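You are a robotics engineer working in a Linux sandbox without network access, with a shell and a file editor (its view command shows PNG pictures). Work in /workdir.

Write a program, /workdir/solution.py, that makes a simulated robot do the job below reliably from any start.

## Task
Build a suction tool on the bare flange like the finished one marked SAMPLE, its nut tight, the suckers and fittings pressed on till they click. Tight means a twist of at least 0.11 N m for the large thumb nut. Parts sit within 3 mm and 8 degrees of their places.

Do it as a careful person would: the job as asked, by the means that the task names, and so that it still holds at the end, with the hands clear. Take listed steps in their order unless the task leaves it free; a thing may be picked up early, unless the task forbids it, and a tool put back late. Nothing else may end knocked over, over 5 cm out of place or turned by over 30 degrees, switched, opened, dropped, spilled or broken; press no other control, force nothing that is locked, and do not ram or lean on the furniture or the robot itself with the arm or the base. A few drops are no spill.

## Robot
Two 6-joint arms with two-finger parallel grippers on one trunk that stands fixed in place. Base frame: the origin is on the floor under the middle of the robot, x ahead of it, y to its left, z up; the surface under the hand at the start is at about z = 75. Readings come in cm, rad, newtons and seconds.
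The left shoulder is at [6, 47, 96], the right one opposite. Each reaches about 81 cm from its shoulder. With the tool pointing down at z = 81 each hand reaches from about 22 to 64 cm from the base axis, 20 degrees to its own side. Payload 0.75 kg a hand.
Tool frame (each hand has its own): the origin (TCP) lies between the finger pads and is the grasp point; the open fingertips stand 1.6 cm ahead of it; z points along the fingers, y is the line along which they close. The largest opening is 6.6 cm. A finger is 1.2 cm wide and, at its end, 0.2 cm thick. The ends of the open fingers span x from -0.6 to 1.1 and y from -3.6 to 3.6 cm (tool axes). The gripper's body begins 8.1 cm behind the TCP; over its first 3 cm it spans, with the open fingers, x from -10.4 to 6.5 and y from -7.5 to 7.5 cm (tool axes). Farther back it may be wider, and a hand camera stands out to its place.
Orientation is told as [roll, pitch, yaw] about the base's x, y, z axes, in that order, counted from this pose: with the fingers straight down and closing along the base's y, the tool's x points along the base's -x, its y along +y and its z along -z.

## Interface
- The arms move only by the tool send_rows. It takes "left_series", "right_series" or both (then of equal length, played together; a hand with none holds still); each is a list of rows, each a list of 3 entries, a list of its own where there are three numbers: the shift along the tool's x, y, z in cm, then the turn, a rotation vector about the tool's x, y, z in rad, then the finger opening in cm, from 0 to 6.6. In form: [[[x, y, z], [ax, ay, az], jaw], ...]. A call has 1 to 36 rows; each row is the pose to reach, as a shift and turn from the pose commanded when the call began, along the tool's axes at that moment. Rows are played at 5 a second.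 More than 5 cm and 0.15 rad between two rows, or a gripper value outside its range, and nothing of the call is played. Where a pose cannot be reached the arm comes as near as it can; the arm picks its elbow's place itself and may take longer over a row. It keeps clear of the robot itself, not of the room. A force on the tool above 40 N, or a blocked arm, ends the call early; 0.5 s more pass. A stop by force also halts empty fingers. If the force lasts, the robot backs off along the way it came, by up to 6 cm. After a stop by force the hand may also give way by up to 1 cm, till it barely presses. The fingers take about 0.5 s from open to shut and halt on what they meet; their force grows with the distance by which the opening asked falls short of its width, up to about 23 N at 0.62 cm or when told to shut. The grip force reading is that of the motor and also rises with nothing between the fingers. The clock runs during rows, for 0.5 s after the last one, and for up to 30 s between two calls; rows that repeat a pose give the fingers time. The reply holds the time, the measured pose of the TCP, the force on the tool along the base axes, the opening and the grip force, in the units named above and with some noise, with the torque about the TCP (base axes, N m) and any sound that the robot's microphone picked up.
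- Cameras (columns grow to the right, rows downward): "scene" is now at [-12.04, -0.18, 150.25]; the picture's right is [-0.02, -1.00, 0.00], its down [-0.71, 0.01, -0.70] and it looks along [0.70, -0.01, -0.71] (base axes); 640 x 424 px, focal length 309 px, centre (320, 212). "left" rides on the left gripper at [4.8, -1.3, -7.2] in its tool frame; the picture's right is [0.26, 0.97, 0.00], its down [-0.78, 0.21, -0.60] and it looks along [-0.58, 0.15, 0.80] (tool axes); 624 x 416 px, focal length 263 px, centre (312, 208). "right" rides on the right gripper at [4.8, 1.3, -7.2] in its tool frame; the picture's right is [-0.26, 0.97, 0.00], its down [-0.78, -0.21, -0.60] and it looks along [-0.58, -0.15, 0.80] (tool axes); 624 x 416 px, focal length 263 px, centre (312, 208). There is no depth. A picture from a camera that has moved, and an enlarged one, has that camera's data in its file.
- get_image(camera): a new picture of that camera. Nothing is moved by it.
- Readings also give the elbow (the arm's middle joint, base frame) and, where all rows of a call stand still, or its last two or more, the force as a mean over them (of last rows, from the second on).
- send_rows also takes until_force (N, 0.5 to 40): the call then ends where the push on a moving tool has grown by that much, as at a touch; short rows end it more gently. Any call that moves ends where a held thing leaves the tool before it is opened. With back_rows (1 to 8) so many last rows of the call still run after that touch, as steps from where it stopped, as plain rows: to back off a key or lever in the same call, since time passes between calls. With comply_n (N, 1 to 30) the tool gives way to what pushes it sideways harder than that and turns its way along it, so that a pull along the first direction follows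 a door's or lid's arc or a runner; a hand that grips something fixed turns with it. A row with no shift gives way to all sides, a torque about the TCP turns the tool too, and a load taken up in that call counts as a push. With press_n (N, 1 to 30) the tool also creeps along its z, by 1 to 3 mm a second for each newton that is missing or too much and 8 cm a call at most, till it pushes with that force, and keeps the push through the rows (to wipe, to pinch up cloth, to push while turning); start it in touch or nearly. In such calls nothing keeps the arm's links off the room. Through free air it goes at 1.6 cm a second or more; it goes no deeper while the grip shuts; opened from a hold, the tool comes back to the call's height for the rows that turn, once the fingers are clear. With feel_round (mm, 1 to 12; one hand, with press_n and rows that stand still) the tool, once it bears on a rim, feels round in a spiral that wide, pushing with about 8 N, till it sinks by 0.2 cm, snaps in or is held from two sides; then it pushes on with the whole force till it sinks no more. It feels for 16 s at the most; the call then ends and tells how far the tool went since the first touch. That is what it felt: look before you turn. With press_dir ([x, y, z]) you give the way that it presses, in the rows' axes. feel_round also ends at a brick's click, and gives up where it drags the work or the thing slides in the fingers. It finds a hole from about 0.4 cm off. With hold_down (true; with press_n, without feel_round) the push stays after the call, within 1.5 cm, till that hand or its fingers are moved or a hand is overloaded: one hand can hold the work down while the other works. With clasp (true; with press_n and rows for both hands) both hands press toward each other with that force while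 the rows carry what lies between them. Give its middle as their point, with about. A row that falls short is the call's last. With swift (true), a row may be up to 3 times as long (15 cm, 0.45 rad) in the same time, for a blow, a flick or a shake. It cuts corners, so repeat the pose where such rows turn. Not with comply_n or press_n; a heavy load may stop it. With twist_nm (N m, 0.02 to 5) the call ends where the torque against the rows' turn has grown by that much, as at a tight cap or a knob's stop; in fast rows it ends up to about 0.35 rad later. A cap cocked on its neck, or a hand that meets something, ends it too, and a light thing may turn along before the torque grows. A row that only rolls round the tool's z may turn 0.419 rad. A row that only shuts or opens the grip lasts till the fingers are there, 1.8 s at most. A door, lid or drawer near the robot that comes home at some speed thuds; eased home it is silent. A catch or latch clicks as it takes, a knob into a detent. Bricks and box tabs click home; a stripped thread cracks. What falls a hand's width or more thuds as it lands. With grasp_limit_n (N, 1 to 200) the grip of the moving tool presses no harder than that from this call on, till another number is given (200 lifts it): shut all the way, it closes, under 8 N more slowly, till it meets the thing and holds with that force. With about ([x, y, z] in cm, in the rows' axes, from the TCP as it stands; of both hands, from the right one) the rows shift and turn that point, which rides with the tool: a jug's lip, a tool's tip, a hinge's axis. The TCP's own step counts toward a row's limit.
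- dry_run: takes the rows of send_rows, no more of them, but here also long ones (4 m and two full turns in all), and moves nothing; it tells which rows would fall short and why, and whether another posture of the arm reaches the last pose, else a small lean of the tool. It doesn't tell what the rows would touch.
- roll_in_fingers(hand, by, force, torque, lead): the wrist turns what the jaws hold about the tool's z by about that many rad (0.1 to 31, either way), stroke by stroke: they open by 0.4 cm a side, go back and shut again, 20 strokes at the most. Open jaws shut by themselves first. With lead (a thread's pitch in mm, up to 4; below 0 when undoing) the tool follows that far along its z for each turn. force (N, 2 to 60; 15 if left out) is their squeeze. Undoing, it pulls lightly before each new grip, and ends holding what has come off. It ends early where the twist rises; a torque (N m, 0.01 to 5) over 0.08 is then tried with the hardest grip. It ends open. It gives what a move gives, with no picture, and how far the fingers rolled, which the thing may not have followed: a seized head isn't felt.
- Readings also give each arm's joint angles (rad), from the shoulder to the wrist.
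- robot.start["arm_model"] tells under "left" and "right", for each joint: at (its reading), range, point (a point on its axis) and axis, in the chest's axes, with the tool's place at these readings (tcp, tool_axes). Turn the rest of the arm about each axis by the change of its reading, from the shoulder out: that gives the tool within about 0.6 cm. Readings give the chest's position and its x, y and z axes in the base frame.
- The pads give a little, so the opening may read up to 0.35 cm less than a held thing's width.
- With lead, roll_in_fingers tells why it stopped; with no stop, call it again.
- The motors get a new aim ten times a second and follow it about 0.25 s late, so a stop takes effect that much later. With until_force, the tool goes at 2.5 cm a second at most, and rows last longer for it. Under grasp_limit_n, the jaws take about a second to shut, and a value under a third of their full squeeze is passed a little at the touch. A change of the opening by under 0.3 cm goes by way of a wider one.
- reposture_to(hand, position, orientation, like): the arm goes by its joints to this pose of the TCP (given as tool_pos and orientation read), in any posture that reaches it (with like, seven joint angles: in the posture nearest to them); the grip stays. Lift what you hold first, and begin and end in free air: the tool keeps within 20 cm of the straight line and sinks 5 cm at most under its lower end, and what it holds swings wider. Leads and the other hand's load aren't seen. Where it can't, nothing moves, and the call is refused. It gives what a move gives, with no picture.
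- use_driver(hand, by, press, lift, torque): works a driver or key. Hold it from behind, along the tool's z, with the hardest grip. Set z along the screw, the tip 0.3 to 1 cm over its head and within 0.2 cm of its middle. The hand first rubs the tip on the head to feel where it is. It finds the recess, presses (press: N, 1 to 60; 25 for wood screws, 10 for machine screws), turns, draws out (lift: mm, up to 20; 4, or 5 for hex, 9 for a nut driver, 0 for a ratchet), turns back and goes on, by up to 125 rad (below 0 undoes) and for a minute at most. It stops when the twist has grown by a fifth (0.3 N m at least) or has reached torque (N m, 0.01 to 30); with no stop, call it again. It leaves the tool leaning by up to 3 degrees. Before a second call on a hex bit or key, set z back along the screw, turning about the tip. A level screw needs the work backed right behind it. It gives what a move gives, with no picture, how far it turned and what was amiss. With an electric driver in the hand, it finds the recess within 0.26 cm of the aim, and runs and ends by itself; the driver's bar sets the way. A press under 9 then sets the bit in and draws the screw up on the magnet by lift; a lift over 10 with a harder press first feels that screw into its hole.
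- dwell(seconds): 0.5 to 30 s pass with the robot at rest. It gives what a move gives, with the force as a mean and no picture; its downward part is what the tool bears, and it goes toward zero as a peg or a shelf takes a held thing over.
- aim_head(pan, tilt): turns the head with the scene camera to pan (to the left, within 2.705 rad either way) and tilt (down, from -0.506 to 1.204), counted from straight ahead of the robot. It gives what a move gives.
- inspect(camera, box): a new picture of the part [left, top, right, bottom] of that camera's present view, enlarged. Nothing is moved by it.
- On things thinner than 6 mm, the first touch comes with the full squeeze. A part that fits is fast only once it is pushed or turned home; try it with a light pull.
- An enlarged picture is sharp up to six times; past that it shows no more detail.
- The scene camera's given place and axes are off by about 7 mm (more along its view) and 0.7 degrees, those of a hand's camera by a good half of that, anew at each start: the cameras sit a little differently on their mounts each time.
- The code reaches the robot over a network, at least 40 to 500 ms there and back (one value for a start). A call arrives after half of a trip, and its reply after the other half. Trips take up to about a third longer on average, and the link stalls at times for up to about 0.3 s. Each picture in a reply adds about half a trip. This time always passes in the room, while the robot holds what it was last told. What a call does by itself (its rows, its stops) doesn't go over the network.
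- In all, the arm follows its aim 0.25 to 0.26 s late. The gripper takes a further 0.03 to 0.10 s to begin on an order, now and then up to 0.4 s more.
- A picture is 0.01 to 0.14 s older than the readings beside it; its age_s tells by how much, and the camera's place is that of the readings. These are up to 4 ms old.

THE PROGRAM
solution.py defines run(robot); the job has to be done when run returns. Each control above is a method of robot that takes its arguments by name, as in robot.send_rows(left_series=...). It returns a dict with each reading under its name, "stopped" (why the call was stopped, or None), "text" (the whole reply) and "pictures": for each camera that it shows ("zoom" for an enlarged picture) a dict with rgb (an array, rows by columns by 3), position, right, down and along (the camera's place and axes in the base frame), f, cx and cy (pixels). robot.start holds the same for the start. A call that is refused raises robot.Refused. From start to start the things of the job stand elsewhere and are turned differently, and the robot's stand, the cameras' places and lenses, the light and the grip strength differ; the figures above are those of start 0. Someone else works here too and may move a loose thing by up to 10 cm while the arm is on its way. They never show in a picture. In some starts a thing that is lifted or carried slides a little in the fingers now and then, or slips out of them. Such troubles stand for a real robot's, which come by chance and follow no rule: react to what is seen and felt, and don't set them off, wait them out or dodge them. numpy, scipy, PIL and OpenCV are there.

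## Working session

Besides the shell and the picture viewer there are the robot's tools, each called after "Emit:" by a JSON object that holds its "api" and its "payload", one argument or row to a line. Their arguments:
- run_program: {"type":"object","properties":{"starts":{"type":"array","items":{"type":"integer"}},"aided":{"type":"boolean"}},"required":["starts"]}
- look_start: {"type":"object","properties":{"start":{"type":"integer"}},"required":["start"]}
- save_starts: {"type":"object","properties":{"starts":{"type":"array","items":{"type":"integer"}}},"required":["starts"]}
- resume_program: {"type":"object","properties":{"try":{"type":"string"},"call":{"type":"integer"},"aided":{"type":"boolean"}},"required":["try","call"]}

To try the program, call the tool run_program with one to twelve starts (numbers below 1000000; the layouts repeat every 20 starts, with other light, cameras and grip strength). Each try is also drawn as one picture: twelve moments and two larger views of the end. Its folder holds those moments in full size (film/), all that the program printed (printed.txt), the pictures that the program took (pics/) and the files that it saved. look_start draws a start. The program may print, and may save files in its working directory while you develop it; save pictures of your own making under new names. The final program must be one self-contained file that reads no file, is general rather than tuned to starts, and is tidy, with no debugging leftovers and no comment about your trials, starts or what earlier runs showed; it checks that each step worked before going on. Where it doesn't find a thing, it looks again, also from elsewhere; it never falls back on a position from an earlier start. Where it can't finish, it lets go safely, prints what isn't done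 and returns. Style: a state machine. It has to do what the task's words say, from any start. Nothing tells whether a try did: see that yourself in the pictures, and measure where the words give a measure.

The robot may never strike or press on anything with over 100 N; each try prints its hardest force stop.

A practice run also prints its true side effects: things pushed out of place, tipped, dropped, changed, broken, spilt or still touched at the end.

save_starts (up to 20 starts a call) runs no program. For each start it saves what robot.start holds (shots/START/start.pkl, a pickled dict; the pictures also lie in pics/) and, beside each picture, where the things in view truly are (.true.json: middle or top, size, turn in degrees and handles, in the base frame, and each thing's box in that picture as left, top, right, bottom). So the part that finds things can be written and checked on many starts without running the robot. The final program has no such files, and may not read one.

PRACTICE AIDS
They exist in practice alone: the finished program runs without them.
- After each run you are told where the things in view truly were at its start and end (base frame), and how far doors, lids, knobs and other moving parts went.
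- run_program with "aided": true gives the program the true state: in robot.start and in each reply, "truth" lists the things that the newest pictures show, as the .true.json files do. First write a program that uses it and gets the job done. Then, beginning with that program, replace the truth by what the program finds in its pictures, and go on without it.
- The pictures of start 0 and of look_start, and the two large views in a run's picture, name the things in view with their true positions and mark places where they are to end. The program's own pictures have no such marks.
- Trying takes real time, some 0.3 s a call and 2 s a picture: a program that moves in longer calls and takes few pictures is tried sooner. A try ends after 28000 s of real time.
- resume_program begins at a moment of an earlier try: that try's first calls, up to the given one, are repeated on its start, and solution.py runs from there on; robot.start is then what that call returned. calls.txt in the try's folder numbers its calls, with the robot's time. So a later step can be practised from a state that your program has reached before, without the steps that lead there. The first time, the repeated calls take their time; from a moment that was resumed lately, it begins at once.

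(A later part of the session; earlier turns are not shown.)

View /workdir/v/a.png

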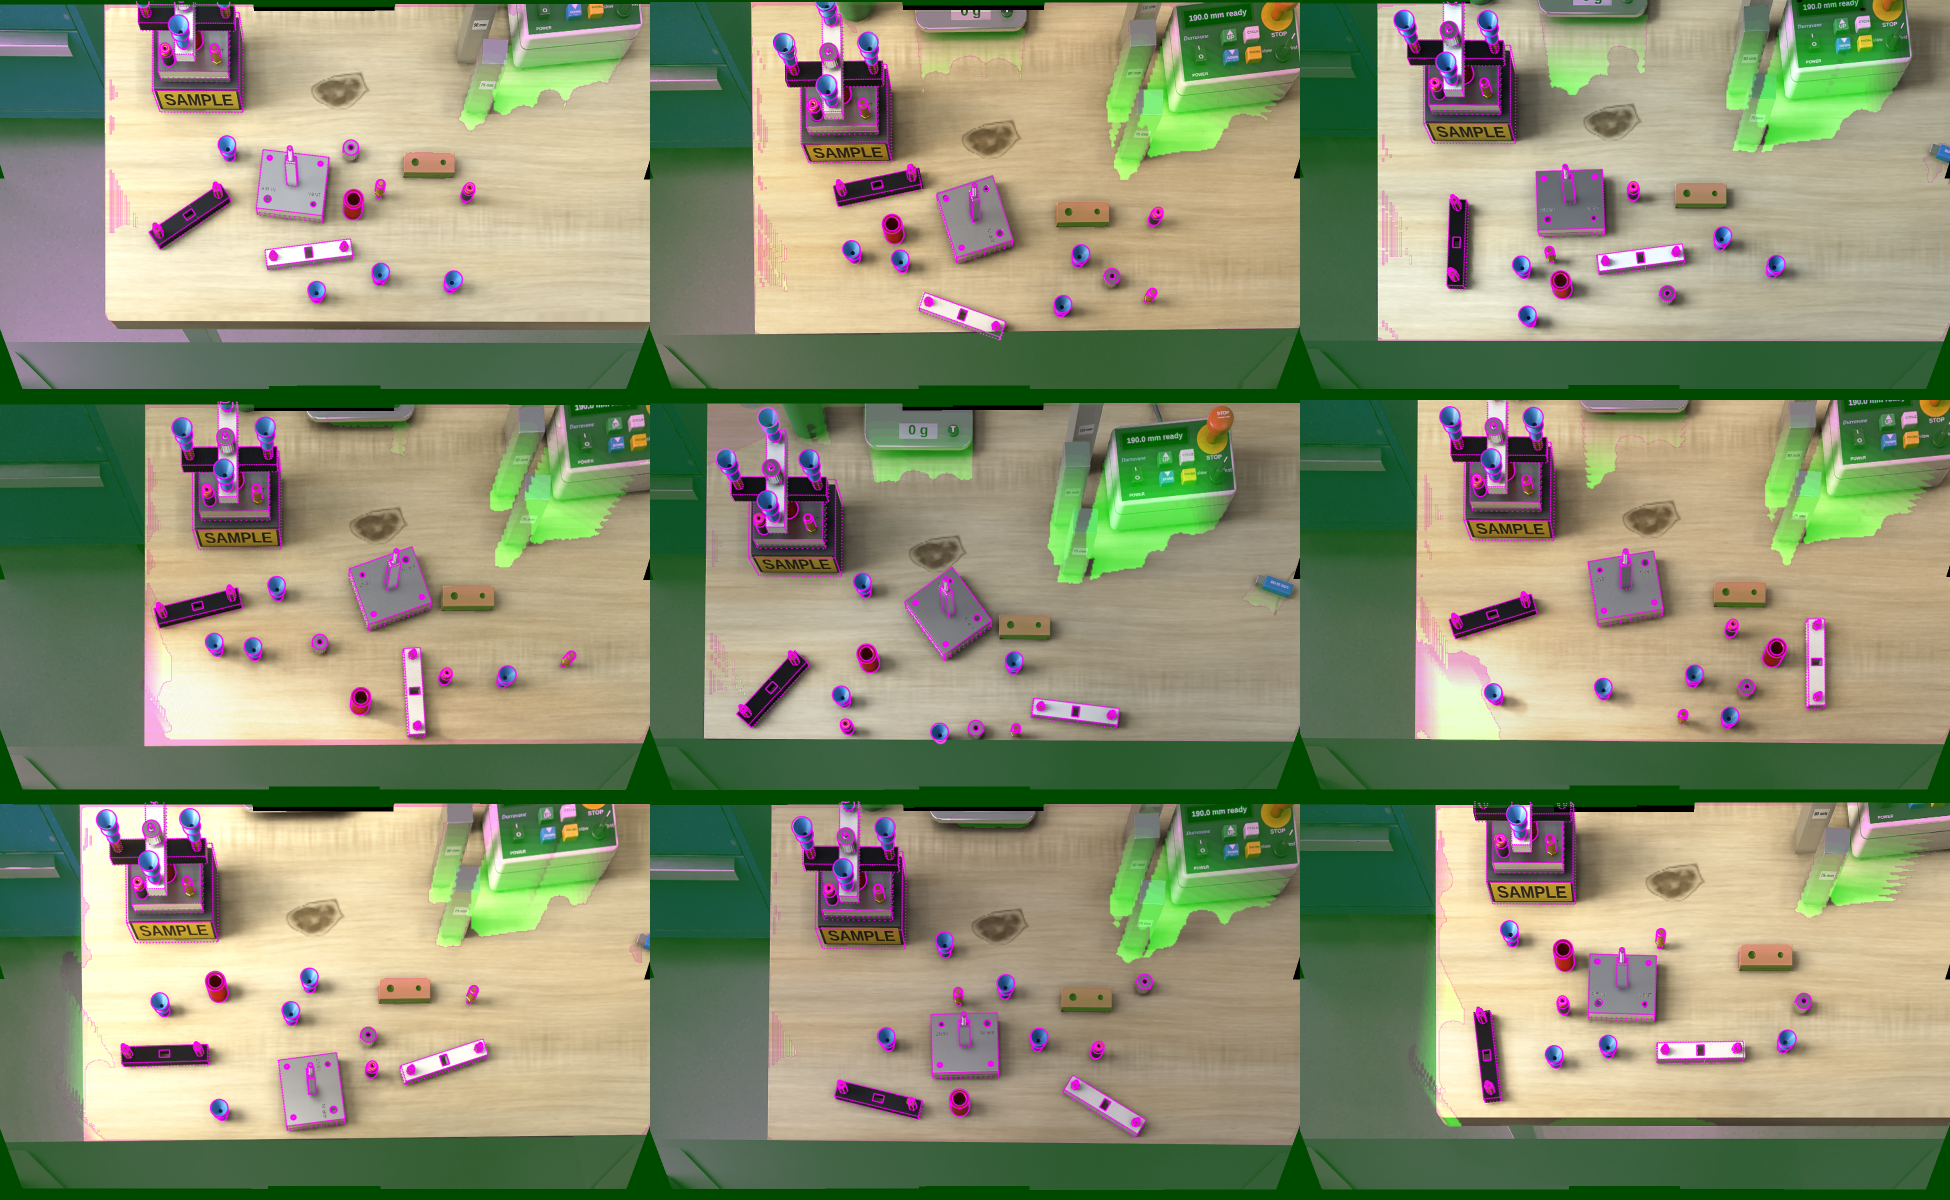

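```bash
cd /workdir && ls && cat build.sh && wc -l src/*.py && cat src/a_geometry.py src/b_shapes.py
```

```text
__pycache__
build.sh
core.py
core_v1.py
dbg.py
exp1.py
exp2.py
exp3.py
lay.py
lib0.py
m1.py
m2.py
m3.py
m4.py
m5.py
m6.py
mont.py
pics
rec.py
runs
sheet.py
shots
solution.py
src
src_v1
start0
t1.py
t2.py
t3.py
t4.py
t5.py
t6.py
t7.py
tab.py
tags.py
v
vis0.py
#!/bin/bash
cd /workdir; cat src/*.py > core.py
  104 src/a_geometry.py
  264 src/b_shapes.py
  198 src/c_vision.py
  170 src/d_survey.py
  196 src/e_hand.py
  932 total
"""Builds the suction tool on the bare flange.

The parts are found by colour in the head camera and measured by fitting the edges of their
shapes in the hand cameras. Each arm first calibrates itself on its own fingers and on the
flange. A state machine then fetches, seats and checks one part after the other.
Lengths are in cm, angles in rad, poses are 4 x 4 matrices.
"""
from dataclasses import dataclass
from enum import Enum, auto
from functools import cached_property, lru_cache

import cv2
import numpy as np
from scipy.optimize import least_squares
from scipy.spatial import ConvexHull
from scipy.spatial.transform import Rotation

BENCH = 75.0
UP = np.array([0.0, 0.0, 1.0])


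# ---------------------------------------------------------------- geometry

def pose(position=(0, 0, 0), axes=None):
    out = np.eye(4)
    out[:3, 3] = position
    if axes is not None:
        out[:3, :3] = axes
    return out


def rot(vector):
    return cv2.Rodrigues(np.array(vector, float))[0]


def rotvec(axes):
    return Rotation.from_matrix(axes).as_rotvec()


def inv(frame):
    return pose(-frame[:3, :3].T @ frame[:3, 3], frame[:3, :3].T)


def apply(frame, points):
    return np.asarray(points, float) @ frame[:3, :3].T + frame[:3, 3]


def norm(vectors):
    return np.linalg.norm(vectors, axis=-1)


def unit(vectors):
    return vectors / np.maximum(norm(vectors), 1e-12)[..., None]


def wrap(angle):
    return (angle + np.pi) % (2 * np.pi) - np.pi


def bearing(vector):
    return np.arctan2(vector[1], vector[0])


def level(angle):
    """The horizontal unit vector with this bearing."""
    return np.array([np.cos(angle), np.sin(angle), 0.0])


def shifted(frame, by):
    return pose(frame[:3, 3] + by, frame[:3, :3])


def on_bench(position, yaw=0.0):
    return pose([position[0], position[1], BENCH], rot(yaw * UP))


def step(six):
    """The pose for a shift and a rotation vector."""
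    return pose(six[:3], rot(six[3:6]))


def swing(start, end):
    """The shortest rotation that takes one unit vector to another."""
    axis = np.cross(start, end)
    return rot(unit(axis) * np.arctan2(norm(axis), start @ end))


def tilt(frame):
    return np.arccos(np.clip(frame[2, 2], -1, 1))


def rectangle(half_x, half_y):
    return np.array([[half_x, half_y], [-half_x, half_y], [-half_x, -half_y], [half_x, -half_y]])


def polygon(radius, corners, at=(0, 0)):
    angles = np.arange(corners) * 2 * np.pi / corners
    return radius * np.c_[np.cos(angles), np.sin(angles)] + at


def lifted(outline, z):
    return np.c_[outline, np.full(len(outline), z)]


# ---------------------------------------------------------------- shapes

class Shape:
    """Sample points on the edges of a body, and the convex solids that it is made of."""

    def __init__(self):
        self.points, self.tangents, self.cones, self.solids = [], [], [], []

    def line(self, start, end, spacing=0.25):
        start, end = np.array(start, float), np.array(end, float)
        count = max(2, round(norm(end - start) / spacing))
        self.points.append(start + (np.arange(count)[:, None] + 0.5) / count * (end - start))
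        self.tangents.append(np.tile(unit(end - start), (count, 1)))
        return self

    def outline(self, corners, z, spacing=0.25):
        corners = lifted(corners, z)
        for start, end in zip(corners, np.roll(corners, -1, 0)):
            self.line(start, end, spacing)
        return self

    def circle(self, radius, z, at=(0, 0)):
        ring = polygon(1.0, round(10 + 35 * radius))
        self.points.append(lifted(radius * ring + at, z))
        self.tangents.append(lifted(ring[:, ::-1] * [-1, 1], 0))
        return self

    def solid(self, lower, z_lower, upper, z_upper):
        self.solids.append(np.vstack([lifted(lower, z_lower), lifted(upper, z_upper)]))
        return self

    def prism(self, corners, bottom, top, spacing=0.25):
        self.outline(corners, top, spacing).outline(corners, bottom, 2 * spacing)
        for corner in corners:
            self.line([*corner, bottom], [*corner, top], spacing)
        return self.solid(corners, bottom, corners, top)

    def lathe(self, profile, rims, at=(0, 0)):
        """A turned body with a profile of (radius, z); rims lists the corners that show as edges."""
        for index in rims:
            self.circle(*profile[index], at)
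        for (r0, z0), (r1, z1) in zip(profile, profile[1:]):
            if z1 > z0:
                self.cones.append((np.array(at, float), r0, z0, r1, z1))
                self.solid(polygon(r0, 20, at), z0, polygon(r1, 20, at), z1)
        return self

    def add(self, other, frame):
        """Takes in another shape that stands upright at this frame."""
        self.points += [apply(frame, points) for points in other.points]
        self.tangents += [tangents @ frame[:3, :3].T for tangents in other.tangents]
        self.solids += [apply(frame, corners) for corners in other.solids]
        self.cones += [(apply(frame, [*at, 0])[:2], r0, z0 + frame[2, 3], r1, z1 + frame[2, 3])
                       for at, r0, z0, r1, z1 in other.cones]
        return self

    def edges(self, eye):
        """Edge points and their tangents, with the turned bodies' outlines as seen from eye."""
        sides = Shape()
        for at, r0, z0, r1, z1 in self.cones:
            toward = eye[:2] - at
            cosine = (r0 + (r1 - r0) * (eye[2] - z0) / (z1 - z0)) / max(norm(toward), 1e-6)
            if abs(cosine) < 0.95:
                for sign in (1, -1):
                    out = level(bearing(toward) + sign * np.arccos(cosine))[:2]
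                    sides.line([*(at + r0 * out), z0], [*(at + r1 * out), z1], 0.15)
        return np.vstack(self.points + sides.points), np.vstack(self.tangents + sides.tangents)

    @cached_property
    def faces(self):
        return [np.unique(ConvexHull(corners).equations.round(6), axis=0) for corners in self.solids]

    @cached_property
    def corners(self):
        return np.vstack(self.solids)

    def hides(self, eye, points, margin=-0.005):
        """Which of the points lie behind the body, grown by margin."""
        hidden = np.zeros(len(points), bool)
        for faces in self.faces:
            rate = (points - eye) @ faces[:, :3].T
            rate[abs(rate) < 1e-9] = 1e-9
            crossing = (margin - faces[:, :3] @ eye - faces[:, 3]) / rate
            enters = np.where(rate < 0, crossing, 0).max(1)
            hidden |= enters < np.where(rate > 0, crossing, 1).min(1).clip(max=1)
        return hidden


PLATE = rectangle(5.2, 4.6)
PLATE_TOP, POST_TOP, STUD_TOP = 1.5, 5.86, 7.66
AIR_IN, VENT = (-3.6, -3.0), (3.6, -3.0)
PIN_SPAN = 5.6


def flange_shape():
    shape = Shape().outline(PLATE, PLATE_TOP - 0.01).outline(PLATE, 0.55, 0.8)
    shape.solid(PLATE, 0, PLATE, PLATE_TOP - 0.01).outline(PLATE, 0.01, 0.8)
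    for corner in PLATE:
        shape.line([*corner, 0], [*corner, PLATE_TOP])
    post, crown = rectangle(0.8, 0.55), rectangle(0.65, 0.4)
    shape.prism(post, PLATE_TOP, 5.7).outline(crown, POST_TOP).solid(post, 5.7, crown, POST_TOP)
    shape.lathe([(0.395, POST_TOP), (0.395, 7.42), (0.3, STUD_TOP)], [2])
    shape.circle(0.543, PLATE_TOP, AIR_IN).circle(0.386, PLATE_TOP, VENT)
    for screw in ((-4.0, 3.4), (4.0, 3.4)):
        shape.circle(0.387, 1.53, screw).circle(0.2, 1.55, screw)
    return shape


def cross_arm_shape(hole, shoulder):
    shape = Shape().prism(rectangle(6.8, 1.3), 0.01, 0.99).outline(rectangle(*hole), 1.0, 0.15)
    for at in ((-PIN_SPAN, 0), (PIN_SPAN, 0)):
        shape.prism(polygon(0.64, 6, at), 1.0, shoulder)
        shape.lathe([(0.3, shoulder), (0.3, shoulder + 0.68), (0.2, shoulder + 0.8)], [0, 1, 2], at)
    return shape


@lru_cache(maxsize=64)
def finger_shape(opening):
    """Both fingers in the tool frame."""
    shape = Shape()
    for sign in (1, -1):
        def placed(points, sign=sign):
            return (np.array(points) + [0, opening / 2, 0]) * [1, sign, 1]

        def slab(x_back, x_front, y_inner, y_outer, z):
            return [[x, y, z] for x in (x_back, x_front) for y in (y_inner, y_outer)]

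        shape.line(*placed([[0.852, 0.427, 1.317], [1.67, 1.933, -2.5]]), 0.15)
        shape.line(*placed([[0.83, 0.01, 1.52], [-0.151, 0.01, 1.526]]), 0.07)
        shape.line(*placed([[-0.151, 0.01, 1.526], [-2.153, 0.568, -4.0]]), 0.2)
        waist = slab(-2.15, 1.9, 0.57, 2.75, -4.0)
        shape.solids.append(placed(slab(-0.15, 0.88, 0.0, 0.15, 1.53) + waist))
        shape.solids.append(placed(waist + slab(-2.5, 2.5, 0.7, 2.9, -5.2) + slab(-2.5, 2.5, 0.7, 2.9, -6.0)
                                   + slab(-2.5, 1.6, 0.9, 2.9, -8.1)))
    return shape


def gripper_points(opening):
    """Points on the outside of the whole gripper, in the tool frame."""
    def box(xs, ys, zs, spacing):
        axes = [np.linspace(low, high, int(np.ceil((high - low) / spacing)) + 1) for low, high in (xs, ys)]
        return np.stack(np.meshgrid(*axes, zs), -1).reshape(-1, 3)

    sections = np.array([[0, -0.15, 0.88, 0, 0.2], [5.5, -2.2, 2.6, 0.6, 2.7], [6.8, -2.6, 3.2, 0.7, 2.9]])
    finger = []
    for back in (0, 0.7, 1.4, 2.1, 3.0, 4.2, 5.5, 6.8):
        x0, x1, y0, y1 = (np.interp(back, sections[:, 0], column) for column in sections.T[1:])
        finger.append(box((x0, x1), (opening / 2 + y0, opening / 2 + y1), [1.53 - back], 1.1 + 0.1 * back))
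    finger = np.vstack(finger)
    rail, camera = box((-2.4, 2.4), (-7.5, 7.5), [-8.1], 1.7), box((3.0, 6.5), (-2.7, 2.7), [-6.9], 1.8)
    bracket = box((-11.5, -3.0), (-2.4, 2.4), [-10.6], 1.7)
    return np.vstack([finger, finger * [1, -1, 1], rail, camera, bracket])


ROBOT_DECK = Shape().solid(rectangle(17.8, 60), 78, rectangle(17.8, 60), 82.5)


# ---------------------------------------------------------------- the parts and the plan

@dataclass(eq=False)
class Kind:
    name: str
    shape: Shape
    colour: str
    face: tuple         # half length, half width and height of the face that shows this colour
    width: float        # across the fingers
    grip: float         # the height of the point that the fingers hold
    depth: float        # how far behind the fingertips that point lies
    turns: int          # in how many ways round its axis it looks the same
    rests: tuple = ()   # the rotations from upright in which it lies still

    @property
    def round(self):
        return self.turns > 2

    def resting(self, position, yaw=0.0, rest=(0, 0, 0)):
        frame = on_bench(position, yaw) @ pose(axes=rot(rest))
        return shifted(frame, (BENCH - apply(frame, self.shape.corners)[:, 2].min()) * UP)

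    @cached_property
    def symmetries(self):
        return np.array([pose(axes=rot(UP * index * 2 * np.pi / self.turns)) for index in range(self.turns)])

    @cached_property
    def grasps(self):
        """The tool poses that hold it, in its own frame."""
        pad = FINGERTIP - self.depth * np.array([0.08, 0, 1])
        headings = np.arange(24) * np.pi / 12 if self.turns == 1 else [0]
        leans = np.pi / 24 * (np.arange(6) if self.turns == 1 else np.arange(-24, 24) if self.round else np.arange(-3, 5))
        return np.array([tool_at(self.grip * UP, tool_axes(heading, lean), pad)
                         for heading in headings for lean in leans])


ON_SIDE, ON_HEAD = (0, np.pi / 2, 0), (0, np.pi, 0)
FLANGE = Kind("flange", flange_shape(), "grey", (5.2, 4.6, 1.5), 0.8, 6.85, 0.5, 1)
HOSE_FITTING = Kind(
    "hose fitting",
    Shape().lathe([(0.485, 0), (0.485, 0.78), (0.9, 0.78), (0.9, 2.0), (0.716, 2.0), (0.716, 2.46)], [0, 2, 3, 5])
    .circle(0.378, 2.48), "orange", (0.6, 0.6, 2.4), 1.8, 1.4, 0.4, 24, (ON_SIDE, ON_HEAD))
SILENCER = Kind(
    "silencer",
    Shape().lathe([(0.339, 0), (0.339, 0.77), (0.72, 0.77), (0.685, 1.2), (0.685, 2.39), (0.484, 2.6)], [0, 4, 5]),
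    "brass", (0.7, 0.7, 1.7), 1.4, 1.75, 0.4, 24, (ON_SIDE,))
COLLAR = Kind(
    "red collar", Shape().lathe([(1.5, 0.02), (1.5, 2.38)], [0, 1]).circle(1.088, 2.4).circle(1.088, 0),
    "red", (1.4, 1.4, 1.3), 3.0, 1.2, 0.4, 24, (ON_SIDE,))
BLACK_ARM = Kind("black cross arm", cross_arm_shape((0.82, 0.57), 2.4), "black", (6.8, 1.3, 0.6), 2.6, 0.55, 0.3, 2)
WHITE_ARM = Kind("white cross arm", cross_arm_shape((0.57, 0.82), 1.4), "grey", (6.8, 1.3, 0.9), 2.6, 0.55, 0.3, 2)
NUT = Kind(
    "thumb nut",
    Shape().lathe([(0.72, 0.01), (0.72, 0.4), (1.19, 0.4), (1.19, 1.38)], [0, 3]).circle(0.45, 1.4).circle(0.45, 0),
    "grey", (1.1, 1.1, 1.3), 2.45, 0.9, 0.55, 24, (ON_HEAD, ON_SIDE))
SUCKER = Kind(
    "sucker", Shape().lathe([(0.85, 0), (0.85, 0.9), (1.2, 1.2), (0.85, 1.5), (1.35, 2.1)], [0, 2, 4]),
    "blue", (1.2, 1.2, 1.5), 2.45, 1.5, 0.9, 24, ((0, 1.29, 0), ON_HEAD))


@dataclass(eq=False)
class Step:
    name: str
    kind: Kind
    seat: np.ndarray    # in the flange's frame
    gates: tuple        # the heights over the seat at which the part has to find a hole or a pin
    clicks: bool = False


CROSSWISE = rot(UP * np.pi / 2)
STEPS = [
    Step("hose fitting in AIR IN", HOSE_FITTING, pose([*AIR_IN, 0.75]), (0.75,), True),
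    Step("silencer in VENT", SILENCER, pose([*VENT, 0.75]), (0.75,), True),
    Step("red collar on the post", COLLAR, pose([0, 0, 1.5]), (6.16, 4.36)),
    Step("black cross arm on the post", BLACK_ARM, pose([0, 0, 3.9]), (3.76, 1.96)),
    Step("white cross arm on the post", WHITE_ARM, pose([0, 0, 4.9], CROSSWISE), (2.76, 0.96)),
    Step("thumb nut on the stud", NUT, pose([0, 0, 6.75]), (0.91,)),
    Step("first sucker on the black arm", SUCKER, pose([PIN_SPAN, 0, 6.3]), (0.8,), True),
    Step("second sucker on the black arm", SUCKER, pose([-PIN_SPAN, 0, 6.3]), (0.8,), True),
    Step("first sucker on the white arm", SUCKER, pose([0, PIN_SPAN, 6.3]), (0.8,), True),
    Step("second sucker on the white arm", SUCKER, pose([0, -PIN_SPAN, 6.3]), (0.8,), True),
]
NUT_HOME = pose([0, 0, 5.9])


def assembly(steps, tight=True):
    """The flange with the parts of these steps on it."""
    shape = Shape().add(FLANGE.shape, pose())
    for done in steps:
        shape.add(done.kind.shape, NUT_HOME if tight and done.kind is NUT else done.seat)
    return shape


SAMPLE = Shape().prism(rectangle(6.6, 6.0), 0, 3.4).add(assembly(STEPS), pose(3.4 * UP))
SAMPLE_LABEL = np.array([0, -6.0, 1.7])


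@dataclass(eq=False)
class Thing:
    kind: Kind
    frame: np.ndarray

    @property
    def position(self):
        return self.frame[:3, 3]
```

```bash
cd /workdir && cat src/c_vision.py src/d_survey.py
```

```text
# ---------------------------------------------------------------- measuring in pictures

class Picture:
    """A picture with its camera's pose, and the (shape, pose) pairs that block its view."""

    DIRECTIONS = 8

    def __init__(self, shot, frame=None, blockers=()):
        self.rgb = np.ascontiguousarray(shot["rgb"], np.uint8)
        self.size = np.array(self.rgb.shape[1::-1])
        self.focal = shot["f"]
        self.centre = np.array([shot["cx"], shot["cy"]]) - 0.5
        self.frame = self.given_frame(shot) if frame is None else frame
        self.blockers = list(blockers)

    @staticmethod
    def given_frame(shot):
        axes = np.array([shot["right"], shot["down"], shot["along"]]).T
        return pose(shot["position"], Rotation.from_matrix(axes).as_matrix())

    @property
    def eye(self):
        return self.frame[:3, 3]

    @property
    def lens(self):
        return np.array([[self.focal, 0, self.centre[0]], [0, self.focal, self.centre[1]], [0, 0, 1]])

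    def project(self, points):
        local = (np.asarray(points) - self.eye) @ self.frame[:3, :3]
        return self.centre + self.focal * local[..., :2] / np.maximum(local[..., 2:], 0.01)

    def at_height(self, pixels, z):
        """Where the rays through these pixels meet the level z."""
        flat = (np.asarray(pixels, float) - self.centre) / self.focal
        rays = np.concatenate([flat, np.ones_like(flat[..., :1])], -1) @ self.frame[:3, :3].T
        return self.eye + rays * (z - self.eye[2]) / np.minimum(rays[..., 2:], -1e-3)

    def shows(self, pixels, border=3):
        return ((pixels > border) & (pixels < self.size - 1 - border)).all(-1)

    def blocked(self, points):
        hidden = np.zeros(len(points), bool)
        for shape, frame in self.blockers:
            back = inv(frame)
            hidden |= shape.hides(apply(back, self.eye), apply(back, points), 0.08)
        return hidden

    @cached_property
    def tones(self):
        """Brightness and two colour differences, on a scale that evens out the light."""
        root = np.sqrt(cv2.GaussianBlur(self.rgb.astype(np.float32), (0, 0), 0.9) + 8)
        return cv2.transform(root, np.float32([[0.4, 0.4, 0.4], [1, -1, 0], [0.5, 0.5, -1]]))

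    @cached_property
    def gradient(self):
        """The direction and the strength of the change of colour at each pixel."""
        smooth = cv2.GaussianBlur(self.tones, (0, 0), 0.8)
        dx, dy = cv2.Sobel(smooth, -1, 1, 0) / 8, cv2.Sobel(smooth, -1, 0, 1) / 8
        xx, xy, yy = (np.einsum("ijk,ijk->ij", one, other) for one, other in ((dx, dx), (dx, dy), (dy, dy)))
        return 0.5 * np.arctan2(2 * xy, xx - yy), np.sqrt(xx + yy)

    @cached_property
    def edge_distances(self):
        """For each direction, every pixel's distance from the nearest edge that faces that way."""
        angle, strength = self.gradient
        strength = strength * (100 / max(0.045, 2.2 * np.median(strength)))
        edges = cv2.Canny(np.int16(strength * np.cos(angle)), np.int16(strength * np.sin(angle)),
                          100, 200, L2gradient=True) > 0
        maps = np.full((self.DIRECTIONS, self.size[1] + 2, self.size[0] + 2), 999, np.float32)
        for index in range(self.DIRECTIONS):
            facing = np.cos(2 * (angle - index * np.pi / self.DIRECTIONS)) > 0.75
            maps[index, 1:-1, 1:-1] = cv2.distanceTransform(np.uint8(~(edges & facing)), cv2.DIST_L2, 3).clip(max=999)
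        return maps

    def edge_distance(self, pixels, normals):
        direction = np.rint(np.arctan2(normals[..., 1], normals[..., 0]) * self.DIRECTIONS / np.pi)
        at = np.clip(np.rint(pixels) + 1, 0, self.size + 1).astype(int)
        return self.edge_distances[direction.astype(int) % self.DIRECTIONS, at[..., 1], at[..., 0]]

    def trace(self, points, tangents):
        """The pixels of edge points and the edges' normals there."""
        pixels = self.project(points)
        along = unit(self.project(points + 0.01 * tangents) - pixels)
        return pixels, along[..., ::-1] * [1, -1]

    def visible_edges(self, shape, frame):
        """The edge points and tangents in view, in the shape's own frame."""
        eye = apply(inv(frame), self.eye)
        points, tangents = shape.edges(eye)
        placed = apply(frame, points)
        seen = self.shows(self.project(placed)) & ~shape.hides(eye, points) & ~self.blocked(placed)
        return points[seen], tangents[seen]

    def edge_offsets(self, pixels, normals, reach):
        """How far along each normal the likeliest edge lies, and how much it can be trusted."""
        offsets = np.arange(-reach - 1.5, reach + 1.6, 0.5)
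        across = pixels[:, None] + offsets[:, None] * normals[:, None]
        along = (normals[:, ::-1] * [1, -1])[:, None]
        profile = sum(cv2.remap(self.tones, np.float32(across + side * along), None, cv2.INTER_LINEAR,
                                borderMode=cv2.BORDER_REPLICATE) for side in range(-2, 3)) / 5
        slope = norm(profile[:, 2:] - profile[:, :-2])
        before, here, after, offsets = slope[:, :-2], slope[:, 1:-1], slope[:, 2:], offsets[2:-2]
        trust = np.where((here >= before) & (here > after), np.clip((here - 0.06) / 0.25, 0, 1), 0)
        best = np.arange(len(pixels)), (trust * np.exp(-(offsets / reach) ** 2 * 1.4)).argmax(1)
        fine = (before - after)[best] / (4 * (before - 2 * here + after)[best] - 1e-9)
        return offsets[best[1]] + fine.clip(-0.5, 0.5), trust[best]


@dataclass
class Fit:
    frame: np.ndarray
    matched: float  # how many of the shape's edge points lie on edges of the pictures
    seen: int       # how many are in view

    @property
    def share(self):
        return self.matched / max(self.seen, 30)


def moved(frame, pivot, six):
    return pivot @ step(six) @ inv(pivot) @ frame


def rough_fits(picture, shape, frame, pivot, spread, count):
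    """A few distinct offsets from the frame at which the shape's edges lie near the picture's."""
    points, tangents = picture.visible_edges(shape, frame)
    if len(points) < 12:
        return []
    chance = np.random.default_rng(0)
    chosen = chance.permutation(len(points))[:110]
    local = inv(pivot) @ frame
    points, tangents = apply(local, points[chosen]), tangents[chosen] @ local[:3, :3].T

    def traced(offsets):
        turns = (pivot[:3, :3] @ Rotation.from_rotvec(offsets[:, 3:]).as_matrix()).transpose(0, 2, 1)
        return picture.trace(points @ turns + apply(pivot, offsets[:, :3])[:, None], tangents @ turns)

    pixels = traced(np.vstack([np.zeros(6), np.diag(spread) * 0.01]))[0]
    rates = (pixels[1:] - pixels[0]).reshape(6, -1) / 0.01
    metric = rates @ rates.T / len(points)
    blur = max(2.5, 0.3 * np.sqrt(np.linalg.eigvalsh(metric)[-1]))
    trials = np.vstack([np.zeros(6), chance.normal(size=(1200, 6)) * 1.2])
    while True:
        nearness = 1 / (1 + (picture.edge_distance(*traced(trials * spread)) / blur) ** 2)
        ranked = trials[np.argsort(0.003 * (trials ** 2).sum(1) - nearness.mean(1))]
        leaders = []
        while len(ranked) and len(leaders) < 10:
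            leaders.append(ranked[0])
            apart = ranked - ranked[0]
            ranked = ranked[((apart @ metric) * apart).sum(1) > (1.2 * blur) ** 2]
        if blur <= 2.5:
            return [leader * spread for leader in leaders[:count]]
        scatter = np.linalg.cholesky(np.linalg.inv(metric / (0.7 * blur) ** 2 + 2 * np.eye(6)))
        parents = np.array(leaders)[(chance.random(500) ** 2 * len(leaders)).astype(int)]
        trials = np.vstack([leaders, parents + chance.normal(size=(500, 6)) @ scatter.T])
        blur *= 0.65


def fine_fit(pictures, shape, frame, pivot, spread, six):
    """Draws the shape onto the nearest edges, starting at the offset six."""
    for index, reach in enumerate((7, 5, 4, 3, 2, 2)):
        current = moved(frame, pivot, six)
        if index % 3 == 0:
            samples = [(picture, *picture.visible_edges(shape, current)) for picture in pictures]
            samples = [sample for sample in samples if len(sample[1])]
            if not samples:
                return Fit(current, 0, 0)
        nudged = [moved(frame, pivot, six + 1e-4 * axis) for axis in np.eye(6)]
        rows = []
        for picture, points, tangents in samples:
            pixels, normals = picture.trace(apply(current, points), tangents @ current[:3, :3].T)
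            rates = [((picture.project(apply(other, points)) - pixels) * normals).sum(1) / 1e-4 for other in nudged]
            rows.append(np.column_stack([*rates, *picture.edge_offsets(pixels, normals, reach)]))
        rows = np.vstack(rows)
        rates, offsets, trust = rows[:, :6], rows[:, 6], rows[:, 7]
        prior, change = 3 / np.square(spread), np.zeros(6)
        for width in reach * np.array([0.9, 0.7, 0.55, 0.45]):
            weighted = rates.T * (trust / (1 + ((offsets - rates @ change) / width) ** 2) ** 2)
            change = np.linalg.solve(weighted @ rates + np.diag(prior), weighted @ offsets - prior * six)
        six = six + change
    current = moved(frame, pivot, six)
    near = np.concatenate([
        picture.edge_distance(*picture.trace(apply(current, points), tangents @ current[:3, :3].T)) < 2.5
        for picture, points, tangents in samples])
    matched = (near / (1 + ((offsets - rates @ change) / 1.5) ** 2)).sum()
    return Fit(current, matched - 0.3 * np.square(six / spread).sum(), len(near))


def fit(pictures, shape, frame, spread, pivot=None, starts=3):
    """Finds the shape near a frame that is known to within spread (shifts, turns) about pivot."""
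    spread = np.array(spread, float)
    if pivot is None:
        pivot = pose(frame[:3, 3])
    offsets = [np.zeros(6)] + (rough_fits(pictures[0], shape, frame, pivot, spread, starts) if starts else [])
    return max((fine_fit(pictures, shape, frame, pivot, spread, six) for six in offsets), key=lambda f: f.share)


# ---------------------------------------------------------------- finding things on the bench

NEAR, FAR, SIDE = 12.0, 76.0, 52.0  # the part of the bench that is searched and mapped


def ramp(values, low, high):
    return np.clip((values - low) / (high - low), 0, 1)


def disc(radius):
    return cv2.getStructuringElement(cv2.MORPH_ELLIPSE, (2 * round(radius) + 1,) * 2)


def top_view(pictures, cell):
    """Pictures taken from one place, joined as if the camera looked straight down at the bench."""
    eye, size = pictures[0].eye, (round(2 * SIDE / cell), round((FAR - NEAR) / cell))
    total = np.zeros((size[1], size[0], 4), np.float32)
    view = Picture({"rgb": total[..., :3], "f": (eye[2] - BENCH) / cell, "cx": (SIDE - eye[1]) / cell,
                    "cy": (FAR - eye[0]) / cell}, pose(eye, [[0, -1, 0], [-1, 0, 0], [0, 0, -1]]),
                   pictures[0].blockers + [(ROBOT_DECK, pose())])
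    for picture in pictures:
        weight = np.outer(np.hanning(picture.size[1]), np.hanning(picture.size[0]))[..., None]
        back = picture.lens @ picture.frame[:3, :3].T @ view.frame[:3, :3] @ np.linalg.inv(view.lens)
        total += cv2.warpPerspective(np.float32(np.dstack([picture.rgb * weight, weight])), back, size,
                                     flags=cv2.INTER_LINEAR | cv2.WARP_INVERSE_MAP)
    view.rgb = np.uint8(total[..., :3] / np.maximum(total[..., 3:], 1e-9) + 0.4)
    return view


class Survey:
    """One look over the bench. Colours suggest where a thing may be, its edges decide."""

    CELL = 0.2

    def __init__(self, pictures):
        self.view, self.map = top_view(pictures, 0.08), top_view(pictures, self.CELL)
        self.known = cv2.dilate(np.uint8(self.map.rgb.max(2) == 0), disc(2))
        for shape, frame in self.view.blockers:
            self.known |= self.silhouette(shape, frame, 0.3)
        small = cv2.resize(self.view.rgb, tuple(self.map.size), interpolation=cv2.INTER_AREA)
        tones = cv2.transform(np.log(cv2.GaussianBlur(np.float32(small), (0, 0), 0.5) + 6),
                              np.float32([[1 / 3, 1 / 3, 1 / 3], [1, -1, 0], [0, 1, -1]]))
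        wood = np.median(tones[tones[..., 0] > np.percentile(tones[..., 0], 98) - 0.5], 0)
        for _ in range(2):
            like = np.float32((abs(tones - wood) < [0.7, 0.07, 0.1]).all(2))[..., None]
            near = cv2.blur(cv2.blur(np.dstack([(tones - wood) * like, like]), (41, 41)), (41, 41))
            wood = wood + near[..., :3] / (near[..., 3:] + 0.02)
        light, red, yellow = np.moveaxis(tones - wood, 2, 0)
        warm = red + yellow
        self.wooden = ((warm > -0.12) | (small[..., 0] > 250)) & (warm < 0.7) & (light > -1.6)
        self.bare, self.dim = self.wooden & (warm < 0.22) & (light > -1.1), light < -0.3
        self.colours = {
            "blue": ramp(warm, -0.5, -0.9),
            "red": ramp(red, 0.4, 0.8) * ramp(yellow, 0.5, 0.3),
            "orange": ramp(red, 0.28, 0.4) * ramp(yellow, 0.1, 0.25) * ramp(red, 1.2, 1.0),
            "brass": ramp(yellow, 0.2, 0.42) * ramp(red, 0.45, 0.35),
            "yellow": ramp(yellow, 0.55, 0.8),
            "grey": ramp(warm, -0.07, -0.16) * ramp(warm, -0.7, -0.5) * ramp(light, -1.5, -1.1),
            "black": ramp(light, -0.9, -1.4),
        }

    def silhouette(self, shape, frame, margin=0.0):
        mask = np.zeros_like(self.known)
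        for corners in shape.solids:
            pixels = np.rint(self.map.project(apply(frame, corners)).clip(-9999, 9999))
            cv2.fillConvexPoly(mask, cv2.convexHull(np.int32(pixels)), 1)
        return cv2.dilate(mask, disc(margin / self.CELL))

    def note(self, shape, frame):
        """Takes a known thing out of the further search."""
        self.known |= self.silhouette(shape, frame, 0.4)
        self.view.blockers.append((shape, frame))

    def patches(self, colour, face, count, least):
        """The places and yaws where a face of this colour and size stands out from its surroundings."""
        shade = self.colours[colour] * (1 - self.known)
        reach = int((np.hypot(*face[:2]) + 1.5) / self.CELL)
        x, y = np.mgrid[reach:-reach - 1:-1, reach:-reach - 1:-1] * self.CELL
        yaws = [0.0] if face[0] == face[1] else np.arange(24) * np.pi / 24
        scores = []
        for yaw in yaws:
            out = np.maximum(abs(x * np.cos(yaw) + y * np.sin(yaw)) - face[0],
                             abs(y * np.cos(yaw) - x * np.sin(yaw)) - face[1])
            inside, ring = out < 0.01, (out > 0.5) & (out < 1.2)
            apart = ramp(cv2.filter2D(np.float32(self.bare), -1, np.float32(ring / ring.sum())), 0.15, 0.7)
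            scores.append(apart * cv2.filter2D(shade, -1, np.float32(inside / inside.sum() - ring / ring.sum())))
        best = np.max(scores, 0)
        for _ in range(count):
            _, score, _, pixel = cv2.minMaxLoc(best)
            if score < least:
                return
            yield self.map.at_height(pixel, BENCH + face[2]), yaws[np.argmax([s[pixel[::-1]] for s in scores])]
            cv2.circle(best, pixel, int(1.6 * face[0] / self.CELL), 0, -1)

    def match(self, shape, frames, shift, turn):
        spread = [shift, shift, 0.02, 0.002, 0.002, turn]
        return max((fit([self.view], shape, frame, spread, starts=2) for frame in frames), key=lambda f: f.share)

    def find_sample(self):
        for label, yaw in self.patches("yellow", (5.5, 1.2, SAMPLE_LABEL[2]), 2, 0.25):
            frame = on_bench(label, yaw - np.pi) @ pose(SAMPLE_LABEL * [-1, -1, 0])
            found = self.match(SAMPLE, [frame], 0.6, 0.08)
            if found.share > 0.3 and found.matched > 150:
                self.note(SAMPLE, found.frame)
                return found.frame
        return None

    def find_flange(self, shape):
        """The pose of the flange, which with the parts on it has this shape."""
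        for place, yaw in self.patches(FLANGE.colour, FLANGE.face, 4, 0.2):
            found = self.match(shape, [on_bench(place, yaw + quarter * np.pi / 2) for quarter in range(4)], 0.7, 0.1)
            found = self.match(shape, [found.frame, found.frame @ pose(axes=rot(np.pi * UP))], 0.1, 0.02)
            if found.share > 0.4:
                self.note(shape, found.frame)
                return found.frame
        return None

    def find_parts(self, kind, wanted):
        """Up to so many loose parts of a kind, standing or lying."""
        finds = []
        for place, yaw in self.patches(kind.colour, kind.face, wanted + 3, 0.2):
            options = []
            for rest in ((0, 0, 0), *kind.rests):
                lying = abs(np.sin(norm(rest))) > 0.1
                frames = [kind.resting(place, yaw + eighth * np.pi / 4, rest) for eighth in range(8 if lying else 1)]
                marks = [apply(frame, kind.face[2] * UP) for frame in frames]
                frames = [shifted(frame, self.map.at_height(self.map.project(place), mark[2]) - mark)
                          for frame, mark in zip(frames, marks)]
                found = self.match(kind.shape, frames, 0.3, 0.25 if lying else 1e-4 if kind.round else 0.06)
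                options.append((self.likeness(kind, found) - 0.05 * any(rest), found.frame))
                if options[-1][0] > 0.65:
                    break
            score, frame = max(options, key=lambda option: option[0])
            if score > 0.4 and all(norm(frame[:3, 3] - other[:3, 3]) > 1.2 for _, other in finds):
                finds.append((score, frame))
            if sum(score > 0.55 for score, _ in finds) == wanted:
                break
        things = [Thing(kind, frame) for _, frame in sorted(finds, key=lambda find: -find[0])[:wanted]]
        for thing in things:
            self.note(kind.shape, thing.frame)
        return things

    def likeness(self, kind, found):
        """The share of matching edges, less where the colour is missing or no bare bench lies around."""
        inside = self.silhouette(kind.shape, found.frame)
        ring = cv2.dilate(inside, disc(6)) > (cv2.dilate(inside, disc(2)) | self.known)
        if not inside.any() or not ring.any():
            return 0.0
        shade = (self.colours[kind.colour] * (1 - self.known))[inside > 0].mean()
        return found.share * ramp(self.bare[ring].mean(), 0.1, 0.35) * ramp(shade, 0.02, 0.1)

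    def clutter(self):
        """How high unknown things may stand on each cell of the map; cells off the bench count as taken."""
        def filled(mask, gap):
            closed = cv2.morphologyEx(np.uint8(mask) & (1 - self.known), cv2.MORPH_CLOSE, disc(gap))
            return cv2.morphologyEx(closed & (1 - self.known), cv2.MORPH_OPEN, disc(3))

        outlines = cv2.findContours(filled(self.bare, 0), cv2.RETR_EXTERNAL, cv2.CHAIN_APPROX_SIMPLE)[0]
        bench = cv2.fillConvexPoly(0 * self.known, cv2.convexHull(max(outlines, key=cv2.contourArea)), 1)
        sharp = cv2.resize(cv2.dilate(self.view.gradient[1], disc(1)), tuple(self.map.size)) > 0.13
        tops, sides = filled(~self.wooden, 1) & bench, filled(~self.bare | self.dim | sharp, 9) & bench
        cells = self.map.at_height(np.stack(np.meshgrid(*map(np.arange, self.map.size)), -1), BENCH)
        column, heights = sides.copy(), 1.2 * np.float32(filled(~self.bare, 3) | 1 - bench)
        for height in range(2, 12):
            pixels = np.float32(self.map.project(cells + height * UP))
            column &= cv2.remap(sides, pixels, None, cv2.INTER_NEAREST)
            heights[column & cv2.remap(tops, pixels, None, cv2.INTER_NEAREST) > 0] = height
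        return heights
```

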